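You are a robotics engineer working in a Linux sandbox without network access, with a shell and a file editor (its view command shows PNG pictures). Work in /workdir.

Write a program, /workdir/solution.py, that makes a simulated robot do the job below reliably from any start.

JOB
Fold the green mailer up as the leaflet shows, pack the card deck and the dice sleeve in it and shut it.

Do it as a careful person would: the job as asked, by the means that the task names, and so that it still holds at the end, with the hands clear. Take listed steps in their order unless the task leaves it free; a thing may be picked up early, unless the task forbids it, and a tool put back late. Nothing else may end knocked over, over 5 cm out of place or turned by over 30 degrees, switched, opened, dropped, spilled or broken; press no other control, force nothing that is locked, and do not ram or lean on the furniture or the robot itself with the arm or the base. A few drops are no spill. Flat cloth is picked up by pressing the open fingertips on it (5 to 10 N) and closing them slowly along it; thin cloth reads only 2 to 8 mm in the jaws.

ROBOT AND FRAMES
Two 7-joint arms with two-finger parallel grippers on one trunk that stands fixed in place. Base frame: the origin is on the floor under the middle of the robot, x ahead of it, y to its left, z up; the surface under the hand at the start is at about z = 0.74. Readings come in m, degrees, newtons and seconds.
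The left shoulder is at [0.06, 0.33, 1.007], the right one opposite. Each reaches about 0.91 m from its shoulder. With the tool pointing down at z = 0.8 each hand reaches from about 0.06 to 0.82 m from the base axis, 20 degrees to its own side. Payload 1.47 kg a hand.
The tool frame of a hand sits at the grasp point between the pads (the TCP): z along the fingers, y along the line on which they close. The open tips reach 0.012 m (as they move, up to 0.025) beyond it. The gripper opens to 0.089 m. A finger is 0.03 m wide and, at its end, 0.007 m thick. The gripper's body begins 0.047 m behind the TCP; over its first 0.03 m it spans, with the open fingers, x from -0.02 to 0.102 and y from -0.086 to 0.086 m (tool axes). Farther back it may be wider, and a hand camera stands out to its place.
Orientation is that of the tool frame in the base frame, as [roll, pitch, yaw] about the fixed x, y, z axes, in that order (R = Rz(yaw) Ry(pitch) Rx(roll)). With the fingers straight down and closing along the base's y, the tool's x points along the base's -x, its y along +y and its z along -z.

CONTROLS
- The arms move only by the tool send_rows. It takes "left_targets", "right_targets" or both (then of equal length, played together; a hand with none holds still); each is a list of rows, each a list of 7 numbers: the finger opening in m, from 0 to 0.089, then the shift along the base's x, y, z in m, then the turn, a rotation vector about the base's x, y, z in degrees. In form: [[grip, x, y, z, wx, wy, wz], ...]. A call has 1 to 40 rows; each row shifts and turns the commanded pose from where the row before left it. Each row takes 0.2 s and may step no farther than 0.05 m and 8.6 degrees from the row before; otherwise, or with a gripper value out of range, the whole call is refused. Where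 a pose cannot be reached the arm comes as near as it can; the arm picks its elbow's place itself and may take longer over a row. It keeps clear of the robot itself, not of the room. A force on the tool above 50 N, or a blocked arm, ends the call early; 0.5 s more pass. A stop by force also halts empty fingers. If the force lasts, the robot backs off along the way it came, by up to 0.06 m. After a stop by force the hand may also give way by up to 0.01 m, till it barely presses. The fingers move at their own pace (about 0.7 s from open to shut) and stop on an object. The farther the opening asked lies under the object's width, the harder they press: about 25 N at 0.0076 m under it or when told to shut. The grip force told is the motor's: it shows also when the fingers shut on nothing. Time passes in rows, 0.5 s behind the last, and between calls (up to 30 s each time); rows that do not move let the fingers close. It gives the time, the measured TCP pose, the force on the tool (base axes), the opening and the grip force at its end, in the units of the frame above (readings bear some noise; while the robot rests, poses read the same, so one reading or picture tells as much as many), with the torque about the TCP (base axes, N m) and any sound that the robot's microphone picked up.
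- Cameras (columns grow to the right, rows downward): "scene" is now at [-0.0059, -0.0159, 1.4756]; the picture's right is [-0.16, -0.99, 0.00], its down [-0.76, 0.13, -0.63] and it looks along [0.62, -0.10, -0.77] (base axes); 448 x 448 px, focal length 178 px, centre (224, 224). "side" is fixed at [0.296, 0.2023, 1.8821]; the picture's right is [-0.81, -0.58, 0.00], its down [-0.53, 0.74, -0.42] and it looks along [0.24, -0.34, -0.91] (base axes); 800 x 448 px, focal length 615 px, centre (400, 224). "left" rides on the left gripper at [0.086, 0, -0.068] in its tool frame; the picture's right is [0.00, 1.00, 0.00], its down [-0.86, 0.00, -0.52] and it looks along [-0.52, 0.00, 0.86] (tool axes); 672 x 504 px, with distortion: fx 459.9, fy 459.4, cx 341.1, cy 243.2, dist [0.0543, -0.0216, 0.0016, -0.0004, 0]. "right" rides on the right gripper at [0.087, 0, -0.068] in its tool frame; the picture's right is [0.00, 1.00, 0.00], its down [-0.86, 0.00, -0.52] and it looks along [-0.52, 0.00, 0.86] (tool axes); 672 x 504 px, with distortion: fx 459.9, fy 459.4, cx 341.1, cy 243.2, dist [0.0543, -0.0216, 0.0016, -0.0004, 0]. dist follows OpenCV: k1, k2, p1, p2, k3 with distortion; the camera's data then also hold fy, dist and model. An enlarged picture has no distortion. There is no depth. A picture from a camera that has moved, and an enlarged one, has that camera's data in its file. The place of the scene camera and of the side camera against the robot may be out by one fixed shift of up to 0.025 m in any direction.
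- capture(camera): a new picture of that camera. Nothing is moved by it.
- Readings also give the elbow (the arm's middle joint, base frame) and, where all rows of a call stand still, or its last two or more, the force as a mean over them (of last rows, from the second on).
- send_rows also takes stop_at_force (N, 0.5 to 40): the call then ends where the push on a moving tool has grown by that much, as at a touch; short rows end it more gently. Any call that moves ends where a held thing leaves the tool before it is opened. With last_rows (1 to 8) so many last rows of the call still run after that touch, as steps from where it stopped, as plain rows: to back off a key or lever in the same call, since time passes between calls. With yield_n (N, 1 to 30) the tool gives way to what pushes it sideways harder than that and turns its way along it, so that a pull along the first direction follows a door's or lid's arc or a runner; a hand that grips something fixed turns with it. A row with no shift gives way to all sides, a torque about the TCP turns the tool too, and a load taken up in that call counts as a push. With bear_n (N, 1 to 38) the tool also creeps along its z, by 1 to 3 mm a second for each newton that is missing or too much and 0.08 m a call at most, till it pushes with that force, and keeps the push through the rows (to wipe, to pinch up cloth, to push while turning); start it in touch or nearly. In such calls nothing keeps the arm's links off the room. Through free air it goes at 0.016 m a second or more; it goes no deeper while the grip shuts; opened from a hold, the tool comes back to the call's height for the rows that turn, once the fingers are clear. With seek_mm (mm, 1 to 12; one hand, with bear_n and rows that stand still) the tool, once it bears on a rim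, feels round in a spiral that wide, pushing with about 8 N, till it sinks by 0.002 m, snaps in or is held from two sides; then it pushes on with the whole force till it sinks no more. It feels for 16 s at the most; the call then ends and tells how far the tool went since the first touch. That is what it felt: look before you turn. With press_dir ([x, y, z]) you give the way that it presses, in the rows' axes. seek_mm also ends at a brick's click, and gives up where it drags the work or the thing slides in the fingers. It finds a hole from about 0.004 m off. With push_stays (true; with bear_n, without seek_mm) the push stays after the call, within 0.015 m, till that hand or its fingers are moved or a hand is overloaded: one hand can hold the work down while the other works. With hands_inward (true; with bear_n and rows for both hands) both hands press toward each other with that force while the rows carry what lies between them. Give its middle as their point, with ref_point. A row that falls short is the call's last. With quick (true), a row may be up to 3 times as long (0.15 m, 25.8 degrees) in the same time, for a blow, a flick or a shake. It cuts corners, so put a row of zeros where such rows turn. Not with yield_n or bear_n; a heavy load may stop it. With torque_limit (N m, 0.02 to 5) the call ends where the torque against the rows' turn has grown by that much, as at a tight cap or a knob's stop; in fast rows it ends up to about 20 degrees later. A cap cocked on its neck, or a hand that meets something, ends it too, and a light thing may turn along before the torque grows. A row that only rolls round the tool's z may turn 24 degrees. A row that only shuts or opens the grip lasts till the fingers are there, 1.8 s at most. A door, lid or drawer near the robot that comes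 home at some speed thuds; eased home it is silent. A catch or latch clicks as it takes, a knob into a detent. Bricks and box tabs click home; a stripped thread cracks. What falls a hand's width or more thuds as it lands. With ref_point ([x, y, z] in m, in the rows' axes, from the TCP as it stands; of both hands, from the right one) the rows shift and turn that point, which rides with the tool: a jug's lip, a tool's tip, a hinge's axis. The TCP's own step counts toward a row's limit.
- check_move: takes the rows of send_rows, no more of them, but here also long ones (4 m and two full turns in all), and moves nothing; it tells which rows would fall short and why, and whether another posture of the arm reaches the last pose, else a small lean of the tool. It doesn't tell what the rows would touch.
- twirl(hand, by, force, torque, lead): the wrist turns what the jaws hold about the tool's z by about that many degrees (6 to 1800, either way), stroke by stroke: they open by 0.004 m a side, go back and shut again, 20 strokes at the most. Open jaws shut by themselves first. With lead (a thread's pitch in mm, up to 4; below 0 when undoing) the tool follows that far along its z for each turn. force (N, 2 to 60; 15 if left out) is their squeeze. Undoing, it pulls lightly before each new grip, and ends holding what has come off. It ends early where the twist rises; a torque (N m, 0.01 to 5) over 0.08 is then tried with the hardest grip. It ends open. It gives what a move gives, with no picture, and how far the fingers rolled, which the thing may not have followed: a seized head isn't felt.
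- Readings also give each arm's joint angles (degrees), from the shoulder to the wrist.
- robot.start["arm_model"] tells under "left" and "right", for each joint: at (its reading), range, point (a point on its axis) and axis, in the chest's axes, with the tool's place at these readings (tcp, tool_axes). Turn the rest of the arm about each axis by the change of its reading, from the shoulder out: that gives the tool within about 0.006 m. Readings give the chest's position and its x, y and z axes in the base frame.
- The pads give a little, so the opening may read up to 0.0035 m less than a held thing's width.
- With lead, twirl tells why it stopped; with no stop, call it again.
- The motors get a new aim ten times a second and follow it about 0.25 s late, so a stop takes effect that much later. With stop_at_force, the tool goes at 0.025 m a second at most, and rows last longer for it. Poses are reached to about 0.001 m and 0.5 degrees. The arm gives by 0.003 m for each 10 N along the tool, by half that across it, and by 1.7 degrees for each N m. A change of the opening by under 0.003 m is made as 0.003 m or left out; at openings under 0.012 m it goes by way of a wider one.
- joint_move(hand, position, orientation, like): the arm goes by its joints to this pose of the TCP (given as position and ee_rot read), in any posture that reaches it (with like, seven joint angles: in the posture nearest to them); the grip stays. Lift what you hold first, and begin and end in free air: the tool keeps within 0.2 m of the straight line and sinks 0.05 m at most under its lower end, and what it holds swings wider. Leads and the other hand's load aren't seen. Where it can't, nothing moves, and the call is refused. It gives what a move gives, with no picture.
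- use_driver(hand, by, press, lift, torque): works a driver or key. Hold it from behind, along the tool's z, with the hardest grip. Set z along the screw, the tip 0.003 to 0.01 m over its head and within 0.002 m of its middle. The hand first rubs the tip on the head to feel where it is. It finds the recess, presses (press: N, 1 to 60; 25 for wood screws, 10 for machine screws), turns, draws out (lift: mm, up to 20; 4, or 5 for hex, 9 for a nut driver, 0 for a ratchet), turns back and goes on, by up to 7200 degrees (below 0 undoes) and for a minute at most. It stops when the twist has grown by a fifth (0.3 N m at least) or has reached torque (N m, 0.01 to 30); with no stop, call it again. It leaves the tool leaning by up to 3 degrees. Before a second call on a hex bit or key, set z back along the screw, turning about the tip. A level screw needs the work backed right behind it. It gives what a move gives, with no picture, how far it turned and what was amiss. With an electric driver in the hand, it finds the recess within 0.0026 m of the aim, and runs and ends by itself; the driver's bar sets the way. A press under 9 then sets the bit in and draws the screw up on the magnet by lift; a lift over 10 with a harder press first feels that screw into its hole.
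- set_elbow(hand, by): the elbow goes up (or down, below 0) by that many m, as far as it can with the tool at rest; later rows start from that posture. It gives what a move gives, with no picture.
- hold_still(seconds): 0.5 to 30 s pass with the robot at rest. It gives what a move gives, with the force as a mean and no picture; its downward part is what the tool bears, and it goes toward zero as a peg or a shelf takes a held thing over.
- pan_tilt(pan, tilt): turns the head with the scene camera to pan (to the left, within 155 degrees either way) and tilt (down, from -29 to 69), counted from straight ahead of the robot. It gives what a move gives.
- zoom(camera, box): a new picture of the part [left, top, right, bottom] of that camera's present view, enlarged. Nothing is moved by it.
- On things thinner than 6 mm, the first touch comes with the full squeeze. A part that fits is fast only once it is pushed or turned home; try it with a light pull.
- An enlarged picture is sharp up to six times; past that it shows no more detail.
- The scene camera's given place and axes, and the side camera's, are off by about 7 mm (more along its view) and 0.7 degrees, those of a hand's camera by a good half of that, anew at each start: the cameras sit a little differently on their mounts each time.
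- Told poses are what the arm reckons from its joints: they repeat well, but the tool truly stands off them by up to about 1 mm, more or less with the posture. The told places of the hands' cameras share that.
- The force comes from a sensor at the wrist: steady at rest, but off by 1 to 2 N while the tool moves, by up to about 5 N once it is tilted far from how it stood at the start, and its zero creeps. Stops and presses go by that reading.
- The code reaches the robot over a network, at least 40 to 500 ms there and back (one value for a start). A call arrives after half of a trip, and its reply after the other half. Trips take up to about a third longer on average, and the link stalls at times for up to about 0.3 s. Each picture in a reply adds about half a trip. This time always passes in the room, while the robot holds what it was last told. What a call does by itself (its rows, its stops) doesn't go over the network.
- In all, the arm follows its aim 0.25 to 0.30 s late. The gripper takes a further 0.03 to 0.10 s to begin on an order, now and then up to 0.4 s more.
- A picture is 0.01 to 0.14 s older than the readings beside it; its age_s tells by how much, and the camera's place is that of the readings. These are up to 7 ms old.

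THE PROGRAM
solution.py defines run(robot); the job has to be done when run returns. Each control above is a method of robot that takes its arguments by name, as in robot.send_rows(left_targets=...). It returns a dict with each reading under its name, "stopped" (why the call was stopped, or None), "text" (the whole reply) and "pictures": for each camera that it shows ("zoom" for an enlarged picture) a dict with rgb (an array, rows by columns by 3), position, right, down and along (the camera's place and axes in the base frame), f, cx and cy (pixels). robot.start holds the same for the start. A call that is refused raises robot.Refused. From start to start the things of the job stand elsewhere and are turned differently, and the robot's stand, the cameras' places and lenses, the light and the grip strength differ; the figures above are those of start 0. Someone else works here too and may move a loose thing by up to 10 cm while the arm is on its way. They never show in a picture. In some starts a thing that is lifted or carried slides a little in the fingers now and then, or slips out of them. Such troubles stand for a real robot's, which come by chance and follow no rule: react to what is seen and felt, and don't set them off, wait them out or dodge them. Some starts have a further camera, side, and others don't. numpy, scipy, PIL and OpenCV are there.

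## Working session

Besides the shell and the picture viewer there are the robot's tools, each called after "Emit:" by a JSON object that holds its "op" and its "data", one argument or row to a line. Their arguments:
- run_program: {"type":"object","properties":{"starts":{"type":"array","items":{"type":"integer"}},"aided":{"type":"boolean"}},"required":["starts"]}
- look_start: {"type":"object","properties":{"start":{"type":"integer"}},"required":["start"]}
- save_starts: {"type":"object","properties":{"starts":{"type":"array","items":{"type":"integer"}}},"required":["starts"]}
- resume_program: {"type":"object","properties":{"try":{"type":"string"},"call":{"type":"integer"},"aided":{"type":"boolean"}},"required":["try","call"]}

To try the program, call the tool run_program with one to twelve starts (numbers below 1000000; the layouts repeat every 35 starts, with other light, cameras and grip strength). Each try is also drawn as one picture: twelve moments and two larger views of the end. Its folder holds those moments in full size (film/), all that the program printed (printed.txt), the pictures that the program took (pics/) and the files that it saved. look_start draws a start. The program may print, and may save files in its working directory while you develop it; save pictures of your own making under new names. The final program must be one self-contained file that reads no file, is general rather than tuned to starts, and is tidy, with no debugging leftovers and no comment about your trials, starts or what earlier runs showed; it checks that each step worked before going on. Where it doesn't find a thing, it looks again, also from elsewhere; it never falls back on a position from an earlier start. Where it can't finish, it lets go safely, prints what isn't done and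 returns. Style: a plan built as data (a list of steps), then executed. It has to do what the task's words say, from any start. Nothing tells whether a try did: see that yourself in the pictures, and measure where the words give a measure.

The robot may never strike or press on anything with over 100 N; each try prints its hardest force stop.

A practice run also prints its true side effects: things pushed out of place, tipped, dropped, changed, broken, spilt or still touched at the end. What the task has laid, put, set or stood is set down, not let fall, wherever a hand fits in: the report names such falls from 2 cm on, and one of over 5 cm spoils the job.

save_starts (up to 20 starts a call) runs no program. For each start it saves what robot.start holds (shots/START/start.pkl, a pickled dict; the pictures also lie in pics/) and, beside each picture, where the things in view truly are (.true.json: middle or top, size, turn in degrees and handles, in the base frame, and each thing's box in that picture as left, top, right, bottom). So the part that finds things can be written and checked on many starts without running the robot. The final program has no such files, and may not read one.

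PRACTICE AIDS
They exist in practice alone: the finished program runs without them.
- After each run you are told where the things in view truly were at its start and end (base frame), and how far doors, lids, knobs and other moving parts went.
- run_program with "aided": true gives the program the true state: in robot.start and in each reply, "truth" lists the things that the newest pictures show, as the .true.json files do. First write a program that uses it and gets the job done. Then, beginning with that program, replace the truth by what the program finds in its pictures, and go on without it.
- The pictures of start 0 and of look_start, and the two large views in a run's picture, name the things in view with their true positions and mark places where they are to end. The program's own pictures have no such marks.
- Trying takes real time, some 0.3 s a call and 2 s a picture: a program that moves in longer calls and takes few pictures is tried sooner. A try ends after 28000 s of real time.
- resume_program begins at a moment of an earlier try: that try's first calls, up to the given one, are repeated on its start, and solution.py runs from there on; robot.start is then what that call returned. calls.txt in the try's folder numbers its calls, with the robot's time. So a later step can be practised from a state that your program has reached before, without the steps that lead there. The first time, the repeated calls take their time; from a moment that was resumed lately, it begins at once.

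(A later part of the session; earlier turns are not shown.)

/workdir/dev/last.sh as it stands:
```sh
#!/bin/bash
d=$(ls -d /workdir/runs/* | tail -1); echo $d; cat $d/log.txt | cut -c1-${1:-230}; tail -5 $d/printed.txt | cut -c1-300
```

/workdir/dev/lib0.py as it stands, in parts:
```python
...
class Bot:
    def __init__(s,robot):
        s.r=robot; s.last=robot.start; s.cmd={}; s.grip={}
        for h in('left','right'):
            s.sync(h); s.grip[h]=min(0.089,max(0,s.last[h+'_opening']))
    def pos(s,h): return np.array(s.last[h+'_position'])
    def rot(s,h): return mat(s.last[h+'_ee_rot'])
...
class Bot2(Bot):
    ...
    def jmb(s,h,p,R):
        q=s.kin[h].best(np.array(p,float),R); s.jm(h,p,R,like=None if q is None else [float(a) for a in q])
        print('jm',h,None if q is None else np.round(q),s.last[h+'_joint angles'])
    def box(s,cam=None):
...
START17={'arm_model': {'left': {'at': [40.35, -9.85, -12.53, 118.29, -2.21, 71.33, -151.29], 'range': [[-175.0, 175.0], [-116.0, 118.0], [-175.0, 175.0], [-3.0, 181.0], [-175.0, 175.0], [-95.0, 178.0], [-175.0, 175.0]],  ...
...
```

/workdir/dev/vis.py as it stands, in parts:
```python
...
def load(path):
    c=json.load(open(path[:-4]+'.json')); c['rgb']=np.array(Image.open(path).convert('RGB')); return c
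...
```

```bash
cd /workdir
cat > dev/core.py <<'E'
import math
import numpy as np
from scipy.spatial.transform import Rotation as Rot
import builtins
np.set_printoptions(suppress=True,precision=4,linewidth=200)
_log=open('log.txt','w')
def print(*a): builtins.print(*a,file=_log,flush=True)
L,R='left','right'
HAND={-1:L,1:R}
dn=(0,0,-1)
def unit(v):
    v=np.asarray(v,float); return v/np.linalg.norm(v)
def sind(a): return math.sin(math.radians(a))
def cosd(a): return math.cos(math.radians(a))
def lerp(a,b,t): return a+(b-a)*t
def turn(axis,deg,through=(0,0,0)):
    T=np.eye(4); T[:3,:3]=Rot.from_rotvec(unit(axis)*math.radians(deg)).as_matrix(); T[:3,3]=through-T[:3,:3]@np.asarray(through,float); return T
def shift(*d):
    T=np.eye(4); T[:3,3]=d; return T
def apply(T,p): return np.asarray(p,float)@T[:3,:3].T+T[:3,3]
def tipz(g): return 55*math.sqrt(1-((g/2-9)/55)**2)-30.6
def tool(at,z,x,g=0,y=0,back=0):
    "pose (mm) whose point y across, `back` behind the finger tips lies at `at`"
    z=unit(z); x=np.asarray(x,float); x=unit(x-z*(x@z)); T=np.eye(4); T[:3,:3]=np.column_stack([x,np.cross(z,x),z])
    T[:3,3]=np.asarray(at,float)-T[:3,:3]@[0,y,tipz(g)-back]; return T
def between(A,B,t):
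    T=np.eye(4); T[:3,3]=lerp(A[:3,3],B[:3,3],t); T[:3,:3]=Rot.from_rotvec(Rot.from_matrix(B[:3,:3]@A[:3,:3].T).as_rotvec()*t).as_matrix()@A[:3,:3]; return T
def mirror(half): return half+[(-u,v) for u,v in half[::-1]]
PANELS={'base':(None,None,None,mirror([(90.5,-53.5),(90.5,53.5)])),
 'front':('base',(0,-53.5),(0,-1),mirror([(88.5,-53.5),(88.5,-114),(11,-114),(8,-106),(3,-103)])),
 'back':('base',(0,53.5),(0,1),mirror([(88.5,53.5),(88.5,115.5)])),
 'lid':('back',(0,115.5),(0,1),mirror([(83,115.5),(83,219.5)])),
 'tuck':('lid',(0,219.5),(0,1),mirror([(79.5,219.5),(79.5,253),(77,264),(69,272),(58,275)]))}
for s,n in((-1,'l'),(1,'r')):
    f=lambda pts:[(s*u,v) for u,v in pts]
    PANELS['fear'+n]=('front',(s*88.3,0),(s,0),f([(88.3,-55.5),(133,-55.5),(136,-59),(136,-97),(112,-111),(88.3,-112.5)]))
    PANELS['bear'+n]=('back',(s*88.3,0),(s,0),f([(88.3,55.5),(133,55.5),(136,59),(136,98),(112,112),(88.3,113.5)]))
    PANELS['outer'+n]=('base',(s*90.5,0),(s,0),f([(90.5,-54.3),(152.3,-54.3),(152.3,54.3),(90.5,54.3)]))
    PANELS['top'+n]=('outer'+n,(s*152.3,0),(s,0),f([(152.3,-51.5),(156.8,-51.5),(156.8,51.5),(152.3,51.5)]))
    PANELS['inner'+n]=('top'+n,(s*156.8,0),(s,0),f([(156.8,-51.5),(216,-49),(216,49),(156.8,51.5)]))
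    PANELS['wing'+n]=('lid',(s*83,0),(s,0),f([(83,118),(88,118),(101,123),(117,135),(135,161),(135,196),(83,214)]))
SIDE={-1:'l',1:'r'}
class Mailer:
    def __init__(s,pose): s.pose=pose; s.a={n:0.0 for n in PANELS}
    def T(s,n='base'):
        p,o,d,_=PANELS[n]
        return s.pose if p is None else s.T(p)@turn((d[1],-d[0],0),s.a[n],(*o,0))
def flat(x,y,yaw): return shift(x,y,740.75)@turn((0,0,1),yaw)
class Kin:
    def __init__(s,start,h):
        m=start['arm_model'][h]; c=np.array(start['chest position']); A=np.array(start['chest axes']).T
        s.at=np.radians(m['at']); s.lim=np.radians(m['range']); s.pt=np.array(m['point'])@A.T+c
        s.ax=np.array([unit(a) for a in np.array(m['axis'])@A.T]); s.tcp=A@np.array(m['tcp'])+c; s.R=Rot.from_matrix(A@np.array(m['tool_axes']).T).as_matrix()
    def fk(s,q):
        R=np.eye(3); t=np.zeros(3); P=[];W=[]
        for i in range(7):
            P.append(R@s.pt[i]+t); W.append(R@s.ax[i])
            a=s.ax[i]; K=np.array([[0,-a[2],a[1]],[a[2],0,-a[0]],[-a[1],a[0],0]]); d=q[i]-s.at[i]
            Ri=np.eye(3)+math.sin(d)*K+(1-math.cos(d))*K@K
            t=t+R@(s.pt[i]-Ri@s.pt[i]); R=R@Ri
        return R@s.tcp+t,R@s.R,np.array(P),np.array(W)
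    def ik(s,T,q,it=80,bias=0.1):
        q=np.array(q,float); p=T[:3,3]/1000; R=T[:3,:3]
        for k in range(it):
            pp,RR,P,W=s.fk(q); e=np.r_[p-pp,0.3*Rot.from_matrix(R@RR.T).as_rotvec()]
            J=np.vstack([np.cross(W,pp-P).T,0.3*W.T]); Ji=J.T@np.linalg.inv(J@J.T+1e-4*np.eye(6))
            g=np.zeros(7); g[2]=-q[2]
            d=Ji@e+(bias if k<it-15 else 0)*(g-Ji@(J@g)); d*=min(1,0.4/(np.abs(d).max()+1e-9))
            q=np.clip(q+d,s.lim[:,0]+0.05,s.lim[:,1]-0.05)
        return q,np.linalg.norm(e)
    def best(s,T):
        out=[]; w=T[:3,3]/1000-T[:3,2]*0.25-s.pt[0]; a=math.atan2(w[1],w[0])*np.sign(s.ax[0][2])
        for q7 in(-2,0,2):
            for q5 in(-1,0,1):
                q,e=s.ik(T,[a,0.2,0,1.6,q5,1.2,q7],60)
                if e<2e-3: out.append((abs(q[2])+0.3*abs(q[4])+0.1*abs(q[6])+(q[5]<0),q))
        return np.degrees(min(out,key=lambda t:t[0])[1]) if out else None
TRUE={'front wall':'front','back wall':'back','lid':'lid','tuck flap':'tuck'}
for a,n in(('left','l'),('right','r')):
    TRUE.update({a+' front ear':'fear'+n,a+' back ear':'bear'+n,a+' outer wall':'outer'+n,a+' wall top':'top'+n,a+' inner wall':'inner'+n,a+' lid wing':'wing'+n})
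class Bot:
    def __init__(s,robot):
        s.r=robot; s.last=robot.start; s.cmd={}; s.grip={}; s.m=None; s.hook=getattr(robot,'hook',None) if hasattr(type(robot),'hook') else None
        s.kin={h:Kin(robot.start if 'arm_model' in robot.start else START17,h) for h in(L,R)}
        for h in(L,R):
            s.cmd[h]=s.now(h); g=s.last[h+'_opening']*1000; s.grip[h]=0 if g<4 else min(89,g)
    def now(s,h):
        T=np.eye(4); T[:3,3]=np.array(s.last[h+'_position'])*1000; T[:3,:3]=Rot.from_euler('xyz',s.last[h+'_ee_rot'],degrees=True).as_matrix(); return T
    def jm(s,h,T):
        q=s.kin[h].best(T); kw={} if q is None else dict(like=[float(a) for a in q])
        s.last=s.r.joint_move(hand=h,position=[float(a) for a in T[:3,3]/1000],orientation=[float(a) for a in Rot.from_matrix(T[:3,:3]).as_euler('xyz',degrees=True)],**kw); s.cmd[h]=T
    def path(s,f,n,step=30,deg=7,hold=0,tag='',**opts):
        "f(t) -> {hand:(T,g)}"
        rows={}
        for i in range(1,n+1):
            k=1; tg={}
            for h,(T,g) in f(i/n).items():
                T0=s.cmd[h]; T=T0 if T is None else T; g=s.grip[h] if g is None else g
                d=T[:3,3]-T0[:3,3]; r=Rot.from_matrix(T[:3,:3]@T0[:3,:3].T).as_rotvec(degrees=True)
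                k=max(k,math.ceil(np.linalg.norm(d)/step-1e-6),math.ceil(np.linalg.norm(r)/deg-1e-6)); tg[h]=(d,r,g,T0,T)
            for h,(d,r,g,T0,T) in tg.items():
                rows.setdefault(h,[]).extend([[float(g/1000),*map(float,d/k/1000),*map(float,r/k)]]*k); s.grip[h]=g
            for j in range(1,k+1):
                for h,(d,r,g,T0,T) in tg.items(): s.cmd[h]=between(T0,T,j/k)
                if s.hook: s.hook(s,tag)
        for h in rows: rows[h]+=[[float(s.grip[h]/1000),0,0,0,0,0,0]]*hold
        N=len(next(iter(rows.values())))
        for i in range(0,N,40):
            s.last=s.r.send_rows(**{h+'_targets':r[i:i+40] for h,r in rows.items()},**opts)
            short=[k+': '+str(v) for k,v in s.last.items() if 'reach' in k]
            if s.last['stopped'] or short:
                print('  !!',tag,(s.last['stopped'] or '')[:90],*[x[:5]+x[55:220] for x in short])
                for h in rows: s.cmd[h]=s.now(h)
                break
        if tag: s.rep(tag,rows)
    def go(s,h,*poses,g=None,**k): s.path(lambda t:{h:(poses[round(t*len(poses))-1] if poses else None,g)},max(1,len(poses)),**k)
    def both(s,d,**k):
        n=max(len(v) for v in d.values())
        s.path(lambda t:{h:v[min(round(t*n),len(v))-1] for h,v in d.items()},n,**k)
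    def truth(s,cams=('side','scene')):
        T={}
        for c in cams:
            for t in s.r.capture(camera=c).get('truth',[]): T[t['name']]=t
        s.things=T
        if 'green mailer' in T:
            m=T['green mailer']; pose=flat(m['centre'][0]*1000,m['centre'][1]*1000,m['yaw'])
            if s.m is None: s.m=Mailer(pose)
            s.m.pose=pose
        for k,t in T.items():
            if 'now' in t: s.m.a[TRUE[k[13:]]]=t['now']
        if not s.hook: print('  truth',s.m.pose[:2,3],T.get('green mailer',{}).get('yaw'),' '.join(f'{k}={v:.0f}' for k,v in s.m.a.items() if abs(v)>0.9))
    def rep(s,tag,hands):
        if s.hook: return
        o=f"{tag:9s} t={s.last['time_s']:.0f}"
        B=s.m.pose[:3,:3].T
        for h in hands:
            o+=f" |{h[0]} e={np.round(B@(s.now(h)-s.cmd[h])[:3,3]).astype(int)} F={np.round(B@np.array(s.last.get(h+'_mean force',s.last[h+'_force'])),1)} g={s.last[h+'_opening']*1000:.1f}"
        for t in s.last.get('truth',[]):
            if t['name']=='green mailer': o+=f" box={round(t['centre'][0]*1000)},{round(t['centre'][1]*1000)},{round(t['centre'][2]*1000)} y{t['yaw']:.0f} t{t['tilt']}"
        o+=' '+' '.join(f"{TRUE[t['name'][13:]]}={t['now']:.0f}" for t in s.last.get('truth',[]) if abs(t.get('now',0))>1.5)
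        print(o,*[f'{k}:{v}' for k,v in s.last.items() if 'sound' in k or 'hear' in k or 'micro' in k])
E
grep '^START17' dev/lib0.py >> dev/core.py
cat > dev/geo.py <<'E'
import numpy as np, math, cv2
def tipz(g): return 55*math.sqrt(1-((g/2-9)/55)**2)-30.6
def boxv(x,y,z): return np.array([[a,b,c] for a in x for b in y for c in z],float)
def link(p,q,w,x):
    p=np.array(p,float);q=np.array(q,float);d=(q-p)/np.linalg.norm(q-p);n=np.array([-d[1],d[0]])
    return np.array([[a,*(e+n*b)] for a in(-x,x) for b in(-w,w) for e in(p-d*w*.7,q+d*w*.7)])
def parts(g):
    g=max(g,1.5); zt=tipz(g); P={}; h=g/2
    phi=math.atan2(zt-60.4+91,h+26-35); el=np.array([35,-91])+50*np.array([math.cos(phi-0.47),math.sin(phi-0.47)])
    for s in(-1,1):
        m=np.array([1,s,1]); n='+' if s>0 else '-'
        P['pad'+n]=boxv((-15.5,15.5),(h,h+6.5),(zt-40,zt))*m
        P['bak'+n]=boxv((-10,10),(h+6.5,h+12.5),(zt-42,zt-8))*m
        P['knu'+n]=link((h+11,zt-45),(h+26,zt-60),7,15)*m
        P['ink'+n]=link((h+11,zt-45),(20,-76),6,15)*m
        P['out'+n]=link((h+26,zt-60),el,6,7)*m
        P['ouu'+n]=link((35,-91),el,6,7)*m
    b=boxv((-1,1),(-1,1),(-125,-47)); b[:,0]*=np.where(b[:,2]>-60,20,36); b[:,1]*=50; P['body']=b
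    P['wri']=boxv((-36,36),(-36,36),(-290,-125)); P['cam']=boxv((78,104),(-14,14),(-94,-66)); P['sbx']=boxv((-55,-31),(-17,17),(-118,-78))
    P['stk']=np.array([[x+a,b,z+a] for x,z in((36,-120),(85,-85)) for a in(-4,4) for b in(-4,4)],float)
    return P
_c={}
def samples(g):
    g=round(g)
    if g not in _c:
        pts=[];lab=[]
        for n,V in parts(g).items():
            V=V.reshape(2,2,2,3); k=[max(2,int(np.linalg.norm(d)/(3 if n[:3] in('pad','bak') else 5 if n[:3]!='wri' else 10))+1) for d in(V[1,0,0]-V[0,0,0],V[0,1,0]-V[0,0,0],V[0,0,1]-V[0,0,0])]
            A,B,C=np.meshgrid(*[np.linspace(0,1,i) for i in k],indexing='ij'); on=(A%1==0)|(B%1==0)|(C%1==0); A,B,C=A[on],B[on],C[on]
            p=sum(((A if i else 1-A)*(B if j else 1-B)*(C if l else 1-C))[:,None]*V[i,j,l] for i in(0,1) for j in(0,1) for l in(0,1))
            pts.append(p);lab+=[n]*len(p)
        _c[g]=(np.vstack(pts),np.array(lab))
    return _c[g]
def polydist(P,poly):
    poly=np.array(poly,float); a=poly; b=np.roll(poly,-1,0); e=b-a; q=P[:,None,:2]-a
    t=np.clip((q*e).sum(-1)/((e*e).sum(-1)+1e-9),0,1); d=np.linalg.norm(q-t[...,None]*e,axis=-1).min(1)
    cr=((a[:,1]>P[:,None,1])!=(b[:,1]>P[:,None,1]))&(P[:,None,0]<a[:,0]+e[:,0]*(P[:,None,1]-a[:,1])/np.where(e[:,1]==0,1e-9,e[:,1]))
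    d[cr.sum(1)%2==1]=0; return np.hypot(d,P[:,2])-0.75
def draw(items,eye,at,size=(500,420),f=1.25):
    "items: (points Nx3, colour, convex?) orthographic painter"
    w=np.array(eye,float);w/=np.linalg.norm(w);r=np.cross([0,0,1] if abs(w[2])<.99 else [0,1,0],w);r/=np.linalg.norm(r);u=np.cross(w,r)
    W,H=size; img=np.full((H,W,3),235,np.uint8); zb=np.full((H,W),-1e9); Y,X=np.mgrid[:H,:W]
    for V,col in items:
        q=np.stack([(V-at)@r*f+W/2,H/2-(V-at)@u*f,(V-at)@w],1); n=np.zeros(3)
        for i in range(len(q)): n+=np.cross(q[i]-q[0],q[(i+1)%len(q)]-q[0])
        m=np.zeros((H,W),np.uint8); pl=[np.round(q[:,:2]*16).astype(np.int32)]; cv2.fillPoly(m,pl,1,shift=4); cv2.polylines(m,pl,True,2,shift=4); y,x=np.nonzero(m)
        z=np.clip(q[0,2]-(n[0]*(x-q[0,0])+n[1]*(y-q[0,1]))/n[2],q[:,2].min(),q[:,2].max()) if abs(n[2])>1e-6 else np.full(len(x),q[:,2].mean())
        ok=z>zb[y,x]; y,x=y[ok],x[ok]; zb[y,x]=z[ok]; sh=.6+.4*abs(n[2])/(np.linalg.norm(n*[1,1,1/f])*f+1e-9); img[y,x]=np.where((m[y,x]==2)[:,None],np.array(col)*.35,np.array(col)*min(sh,1))
    return img
FACES=[(0,1,3,2),(4,5,7,6),(0,1,5,4),(2,3,7,6),(0,2,6,4),(1,3,7,5)]
E
cat > dev/dry.py <<'E'
"dry run of solution.py with kinematics + clearance. usage: dry.py [edge] [tags to draw,comma]"
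import sys,pickle,numpy as np,os,cv2
os.chdir('/tmp'); sys.path[:0]=['/workdir','/workdir/dev']
import solution as S, geo
from scipy.spatial import cKDTree
S.print=print
st=pickle.load(open('/workdir/shots/17/start.pkl','rb'))
EDGE=float(sys.argv[1]) if len(sys.argv)>1 else 330; S.EDGE=EDGE; DRAW=sys.argv[2].split(',') if len(sys.argv)>2 else []
class Fake:
    Refused=Exception
    def __init__(s):
        s.start=st; s.r=dict(st); s.k={h:S.Kin(st,h) for h in('left','right')}; s.q={h:np.radians(st[h+'_joint angles']) for h in s.k}; s.n=0; s.bad={}; s.T={}; s.ims=[]; s.tag=''; s.frames=[]
    def set(s,h,T,it):
        q,e=s.k[h].ik(T,s.q[h],it=it); s.q[h]=q; s.r[h+'_position']=list(T[:3,3]/1000); s.r[h+'_ee_rot']=list(S.Rot.from_matrix(T[:3,:3]).as_euler('xyz',degrees=True)); s.T[h]=T
        Q=np.degrees(q); m=np.minimum(Q-np.degrees(s.k[h].lim[:,0]),np.degrees(s.k[h].lim[:,1])-Q)
        if e>2e-3: s.note(h[0]+':IKERR',-e*1000)
        if m.min()<12: s.note(f'{h[0]}:J{m.argmin()+1}lim',m.min())
        if Q[5]<8: s.note(h[0]+':J6',Q[5])
        if Q[3]<35: s.note(h[0]+':J4straight',Q[3])
    def note(s,k,v): s.bad[k]=min(v,s.bad.get(k,1e9))
    def hook(s,b,tag):
        s.tag=tag; W={}
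        for h in s.k:
            if h not in s.T or not np.allclose(s.T[h],b.cmd[h]): s.set(h,b.cmd[h],18)
            s.r[h+'_opening']=max(b.grip[h],1.9)/1000
            p,lab=geo.samples(b.grip[h]); w=S.apply(b.cmd[h],p); W[h]=(w,lab)
            t=np.hypot(np.maximum(EDGE-w[:,0],0),np.maximum(w[:,2]-740,0)); t=np.where(t==0,-np.minimum(w[:,0]-EDGE,740-w[:,2]),t)
            if t.min()<4: s.note(f'{h[0]}:{lab[t.argmin()]}/table',t.min())
            t=np.where((w[:,2]<970)&(abs(w[:,1])<330),EDGE+455+(w[:,2]-740)*.3-w[:,0],1e3)
            if t.min()<10: s.note(f'{h[0]}:{lab[t.argmin()]}/leaflet',t.min())
            P=s.k[h].fk(s.q[h])[2]*1000; arm=np.vstack([np.linspace(P[3],P[4],8),np.linspace(P[4],P[6],3)]); W[h+'a']=arm
            d=np.hypot(arm[:,0],arm[:,1]).min()-95
            if d<10: s.note(h[0]+':arm/trunk',d)
            if b.m is None or w[:,2].min()>1050: continue
            for n,(_,_,_,poly) in S.PANELS.items():
                q=S.apply(np.linalg.inv(b.m.T(n)),w); lo=np.min(poly,0)-6; hi=np.max(poly,0)+6; k=(abs(q[:,2])<6)&(q[:,0]>lo[0])&(q[:,0]<hi[0])&(q[:,1]>lo[1])&(q[:,1]<hi[1])
                if not k.any(): continue
                d=geo.polydist(q[k],poly)
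                for part in set(lab[k][d<4]):
                    if part[:3]=='bak' and 'pad'+part[3] in lab[k][d<4]: continue
                    s.note(f'{h[0]}:{part[:3]}/{n}',d[lab[k]==part].min())
        if np.linalg.norm((b.cmd['left']-b.cmd['right'])[:3,3])<450:
            d,i=cKDTree(W['left'][0][::3]).query(W['right'][0][::3],distance_upper_bound=30)
            if d.min()<25: s.note(f"hands:{W['left'][1][::3][i[d.argmin()]]}/{W['right'][1][::3][d.argmin()]}",d.min())
        d=np.linalg.norm(W['lefta'][:,None]-W['righta'],axis=-1).min()-110
        if d<15: s.note('arms',d)
        if tag in DRAW:
            it=[(S.apply(b.m.T(n),[(u,v,0) for u,v in P[3]]),(90,190,110)) for n,P in S.PANELS.items()]
            for h in s.k:
                for V in geo.parts(b.grip[h]).values():
                    V=S.apply(b.cmd[h],V); it+=[(V[list(f)],(230,150,150) if h=='left' else (150,150,230)) for f in geo.FACES]
            s.frames.append((it,b.m.pose[:3,3]+[0,0,70]))
    def flush(s):
        s.n+=1; pads=sorted({k[0]+':'+k.split('/')[1] for k in s.bad if ':pad/' in k})
        o=' '.join(f'{k}={v:.0f}' for k,v in s.bad.items() if ':pad/' not in k)
        if o or (pads and os.environ.get('PADS')): print(s.n,s.tag,o,'| pads',*pads)
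        if s.frames:
            F=s.frames; K=int(os.environ.get('K',1))
            for j in range(1,K+1):
                it,at=F[round(j/K*(len(F)-1))]; im=np.vstack([geo.draw(it,e,at,(380,300),0.9) for e in eval(os.environ.get('EYES','[(-1,-.5,.6),(-1,0,0)]'))]); cv2.putText(im,s.tag,(5,15),0,.5,(0,0,0)); s.ims.append(im)
        s.bad={}; s.frames=[]; return dict(s.r)
    def joint_move(s,hand,position,orientation,like=None):
        if like is not None: s.q[hand]=np.radians(like)
        T=np.eye(4); T[:3,3]=np.array(position)*1000; T[:3,:3]=S.Rot.from_euler('xyz',orientation,degrees=True).as_matrix(); s.tag='jm'
        s.set(hand,T,60); return s.flush()
    def send_rows(s,**k): return s.flush()
    def __getattr__(s,n): return lambda **k: dict(s.r)
F=Fake(); S.run(F)
if F.ims:
    I=F.ims+[F.ims[0]*0]*(-len(F.ims)%4 if len(F.ims)>4 else 0); cv2.imwrite('/tmp/m.png',np.vstack([np.hstack(I[i:i+4]) for i in range(0,len(I),4)])[...,::-1])
E
cat > dev/st.py <<'E'
EDGE=330
def rest(a): return 0.56*a-6
def glide(b,holds,goal,n=None,**k):
    "hands ride on their panels while the model goes to goal (angles, or 'pose': f(t))"
    m=b.m; rel={h:np.linalg.inv(m.T(p))@b.cmd[h] for h,p in holds.items()}; a0=dict(m.a); P0=m.pose
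    def f(t):
        for key,v in goal.items():
            if key=='pose': m.pose=v(t) if callable(v) else between(P0,v,t)
            else: m.a[key]=lerp(a0[key],v,t)
        return {h:(m.T(p)@rel[h],None) for h,p in holds.items()}
    n=n or max([4]+[math.ceil(abs(v-a0[key])/6) for key,v in goal.items() if key!='pose'])
    b.path(f,n,**k)
def back_off(b,h,d,g=None,**k): b.go(h,b.cmd[h]@shift(0,0,-d),g=g,**k)
def s_drag(b):
    m=b.m; P=m.pose
    b.jm(R,P@tool((0,45,200),dn,(1,0,0)))
    b.go(R,P@tool((0,45,10),dn,(1,0,0)),g=0,hold=3)
    b.go(R,P@tool((0,45,-6),dn,(1,0,0)),step=3)
    b.go(R,P@tool((0,-40,-6),dn,(1,0,0)),step=8,tag='drag')
    back_off(b,R,30,g=89); b.truth()
    if b.hook: m.pose=flat(EDGE+72,-68,-90)
def s_front(b):
    m=b.m; P=m.pose; tr=(-0.3,0,-1)
    b.go(R,P@tool((55,5,30),tr,(1,0,0),89),g=89); b.go(R,P@tool((55,5,-3),tr,(1,0,0),89),step=10,tag='hold')
    g=80; t=(0.3,0.33,-1); x=(-0.3,0,1); x=(-1,0,0)
    Q=lambda v,h: P@tool((-50,v,h),t,x,g,y=-g/2,back=13)
    b.jm(L,Q(-130,150))
    b.go(L,Q(-125,30),Q(-125,0),Q(-116,0),g=g,tag='pre')
    def f(k):
        a=m.a['front']=80*k; return {L:(Q(-53.5-58*cosd(a+3),58*sind(a+3)),g)}
    b.path(f,12,step=5,tag='lift'); b.truth()
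    W=lambda off,r,g: m.T('front')@tool((-50,-53.5-r,off),(0.2,1,0),(-1,0,0),g)
    b.go(L,W(18,40,50),g=50); b.go(L,W(0,30,0),g=0,step=4,hold=4,tag='pinch')
    back_off(b,R,60); b.go(R,P@tool((230,60,220),tr,(1,0,0)),tag='away')
    glide(b,{L:'front'},{'front':146},tag='over'); glide(b,{L:'front'},{'front':80},tag='back')
def s_back(b):
    m=b.m
    P=flat(EDGE+125,0,-110)
    glide(b,{L:'front'},{'pose':P},n=8,tag='carry')
    RO=40
    def roll(a):
        m.a['outerl']=a*1.25; return P@turn((0,1,0),-a,(-136,0,0))
    glide(b,{L:'front'},{'pose':lambda t:roll(RO*t)},n=8,tag='roll')
    be=48; d=np.array([-cosd(be),-sind(be),0])
    E=lambda k,g: m.T('bearr')@tool(np.array([108,80,0])-d*k,d,(1,-1,0),g)
    b.jm(R,E(120,50)); b.go(R,E(40,50),g=50,tag='near'); b.r.capture(camera='right'); b.r.zoom(camera='scene',box=[150,130,330,310])
    b.go(R,E(0,0),step=10,tag='on'); b.go(R,g=0,hold=4,tag='pinch2')
    glide(b,{L:'front',R:'bearr'},{'back':45,'pose':lambda t:roll(RO*(1-t*.5))},tag='bk45')
    glide(b,{L:'front',R:'bearr'},{'back':80,'pose':lambda t:roll(RO*.5*(1-t))},tag='bk80')
    b.go(L,g=30,hold=3); back_off(b,L,70); b.go(L,P@tool((-250,-80,200),(0.3,0,-1),(-1,0,0)),tag='lfree')
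    glide(b,{R:'bearr'},{'back':144},tag='bover'); glide(b,{R:'bearr'},{'back':76},tag='bback')
    b.go(R,g=30,hold=3); back_off(b,R,70,tag='rfree'); b.truth()
E
cat > dev/e1.py <<'E'
def run(robot):
    b=Bot(robot); b.truth()
    if b.hook: b.m=Mailer(flat(EDGE+144,-71,-90))
    s_drag(b); s_front(b); s_back(b)
E
cat > dev/mk.sh <<'E'
#!/bin/bash
cd /workdir; cat dev/core.py dev/st.py dev/e1.py > solution.py
E
chmod +x dev/mk.sh; dev/mk.sh; time python3 dev/dry.py 330 lift,on,bk80,bover
```

```text
3  r:pad-/table=-5 | pads r:back r:base
4 drag r:pad-/table=-5 r:bak/back=3 r:bak/front=1 | pads r:base
7 hold r:pad-/table=-7 r:bak/front=2 | pads r:back r:base
9 pre r:pad-/table=-7 r:bak/front=2 l:J7lim=3 l:J6=-14 l:IKERR=-67 | pads l:front r:back r:base
10 lift l:J7lim=8 l:J6=-13 r:pad-/table=-7 r:bak/front=1 r:knu/front=-1 r:out/front=-0 r:knu/fearr=-0 r:ink/front=1 | pads l:front r:back r:base
11  l:J6=6 r:pad-/table=-7 r:ink/front=1 r:bak/front=1 r:knu/front=-1 r:out/front=0 r:knu/fearr=-0 | pads l:front r:back r:base
12 pinch l:bak/front=0 r:pad-/table=-7 r:ink/front=1 r:bak/front=1 r:knu/front=-1 r:out/front=0 r:knu/fearr=-0 | pads l:front r:back r:base
15 over l:ouu/base=4 l:out/base=3 l:ouu/back=3 l:out/back=3 | pads l:front
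19 jm r:J7lim=3 | pads
20 near r:J7lim=5 | pads l:front
21 on r:J7lim=8 r:sbx/wingr=-1 | pads l:front
22 pinch2 r:sbx/wingr=-1 | pads l:front r:bearr
23 bk45 r:sbx/wingr=-1 | pads l:front r:bearr
24 bk80 r:sbx/wingr=-1 | pads l:front r:bearr
25  r:sbx/wingr=-1 | pads r:bearr
26  r:sbx/wingr=-1 | pads r:bearr
27 lfree r:sbx/wingr=-1 | pads r:bearr
28 bover r:sbx/wingr=-1 r:J5lim=3 r:IKERR=-60 r:out/outerr=-1 r:ouu/topr=0 r:out/topr=0 r:ouu/innerr=1 r:out/innerr=1 r:out+/table=-5 r:ouu/outerr=-1 r:bod/topr=4 r:bod/innerr=-1 | pads r:bearr r:outerr
29 bback r:IKERR=-32 r:J5lim=3 r:out/outerr=4 r:ouu/topr=3 r:out/topr=3 r:ouu/innerr=3 r:out/innerr=3 r:sbx/wingr=-1 | pads r:bearr
30  r:sbx/wingr=-1 | pads
real	0m2.714s
user	0m2.760s
sys	0m0.084s
```

View /tmp/m.png

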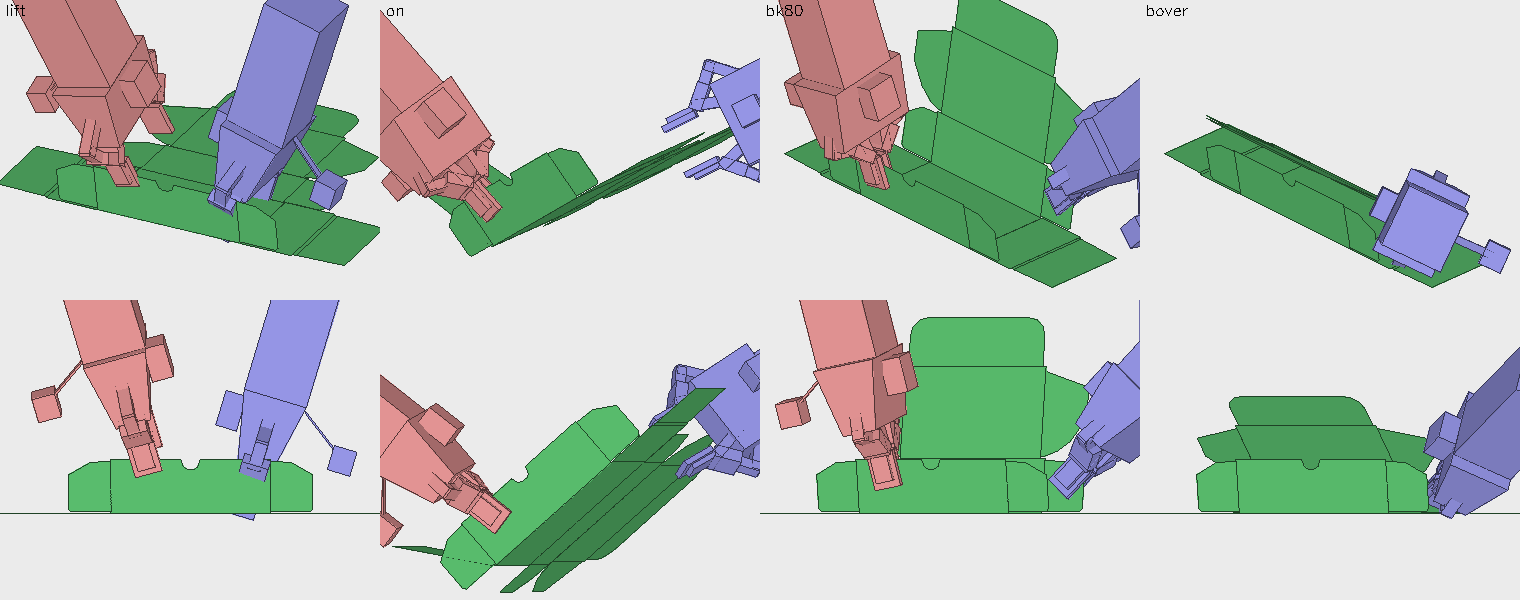

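```bash
cd /workdir; ls; ls runs; wc -l dev/*
```

```text
dev
pics
runs
shots
solution.py
start0
002_start0
003_start14
004_start17
005_start17
006_start17
007_start17
008_start17
009_start17
010_start17
011_start17
012_start17
013_start17
  142 dev/core.py
   70 dev/dry.py
    4 dev/e1.py
   50 dev/geo.py
    2 dev/last.sh
  117 dev/lib0.py
    2 dev/mk.sh
   52 dev/st.py
   22 dev/vis.py
  461 total
```

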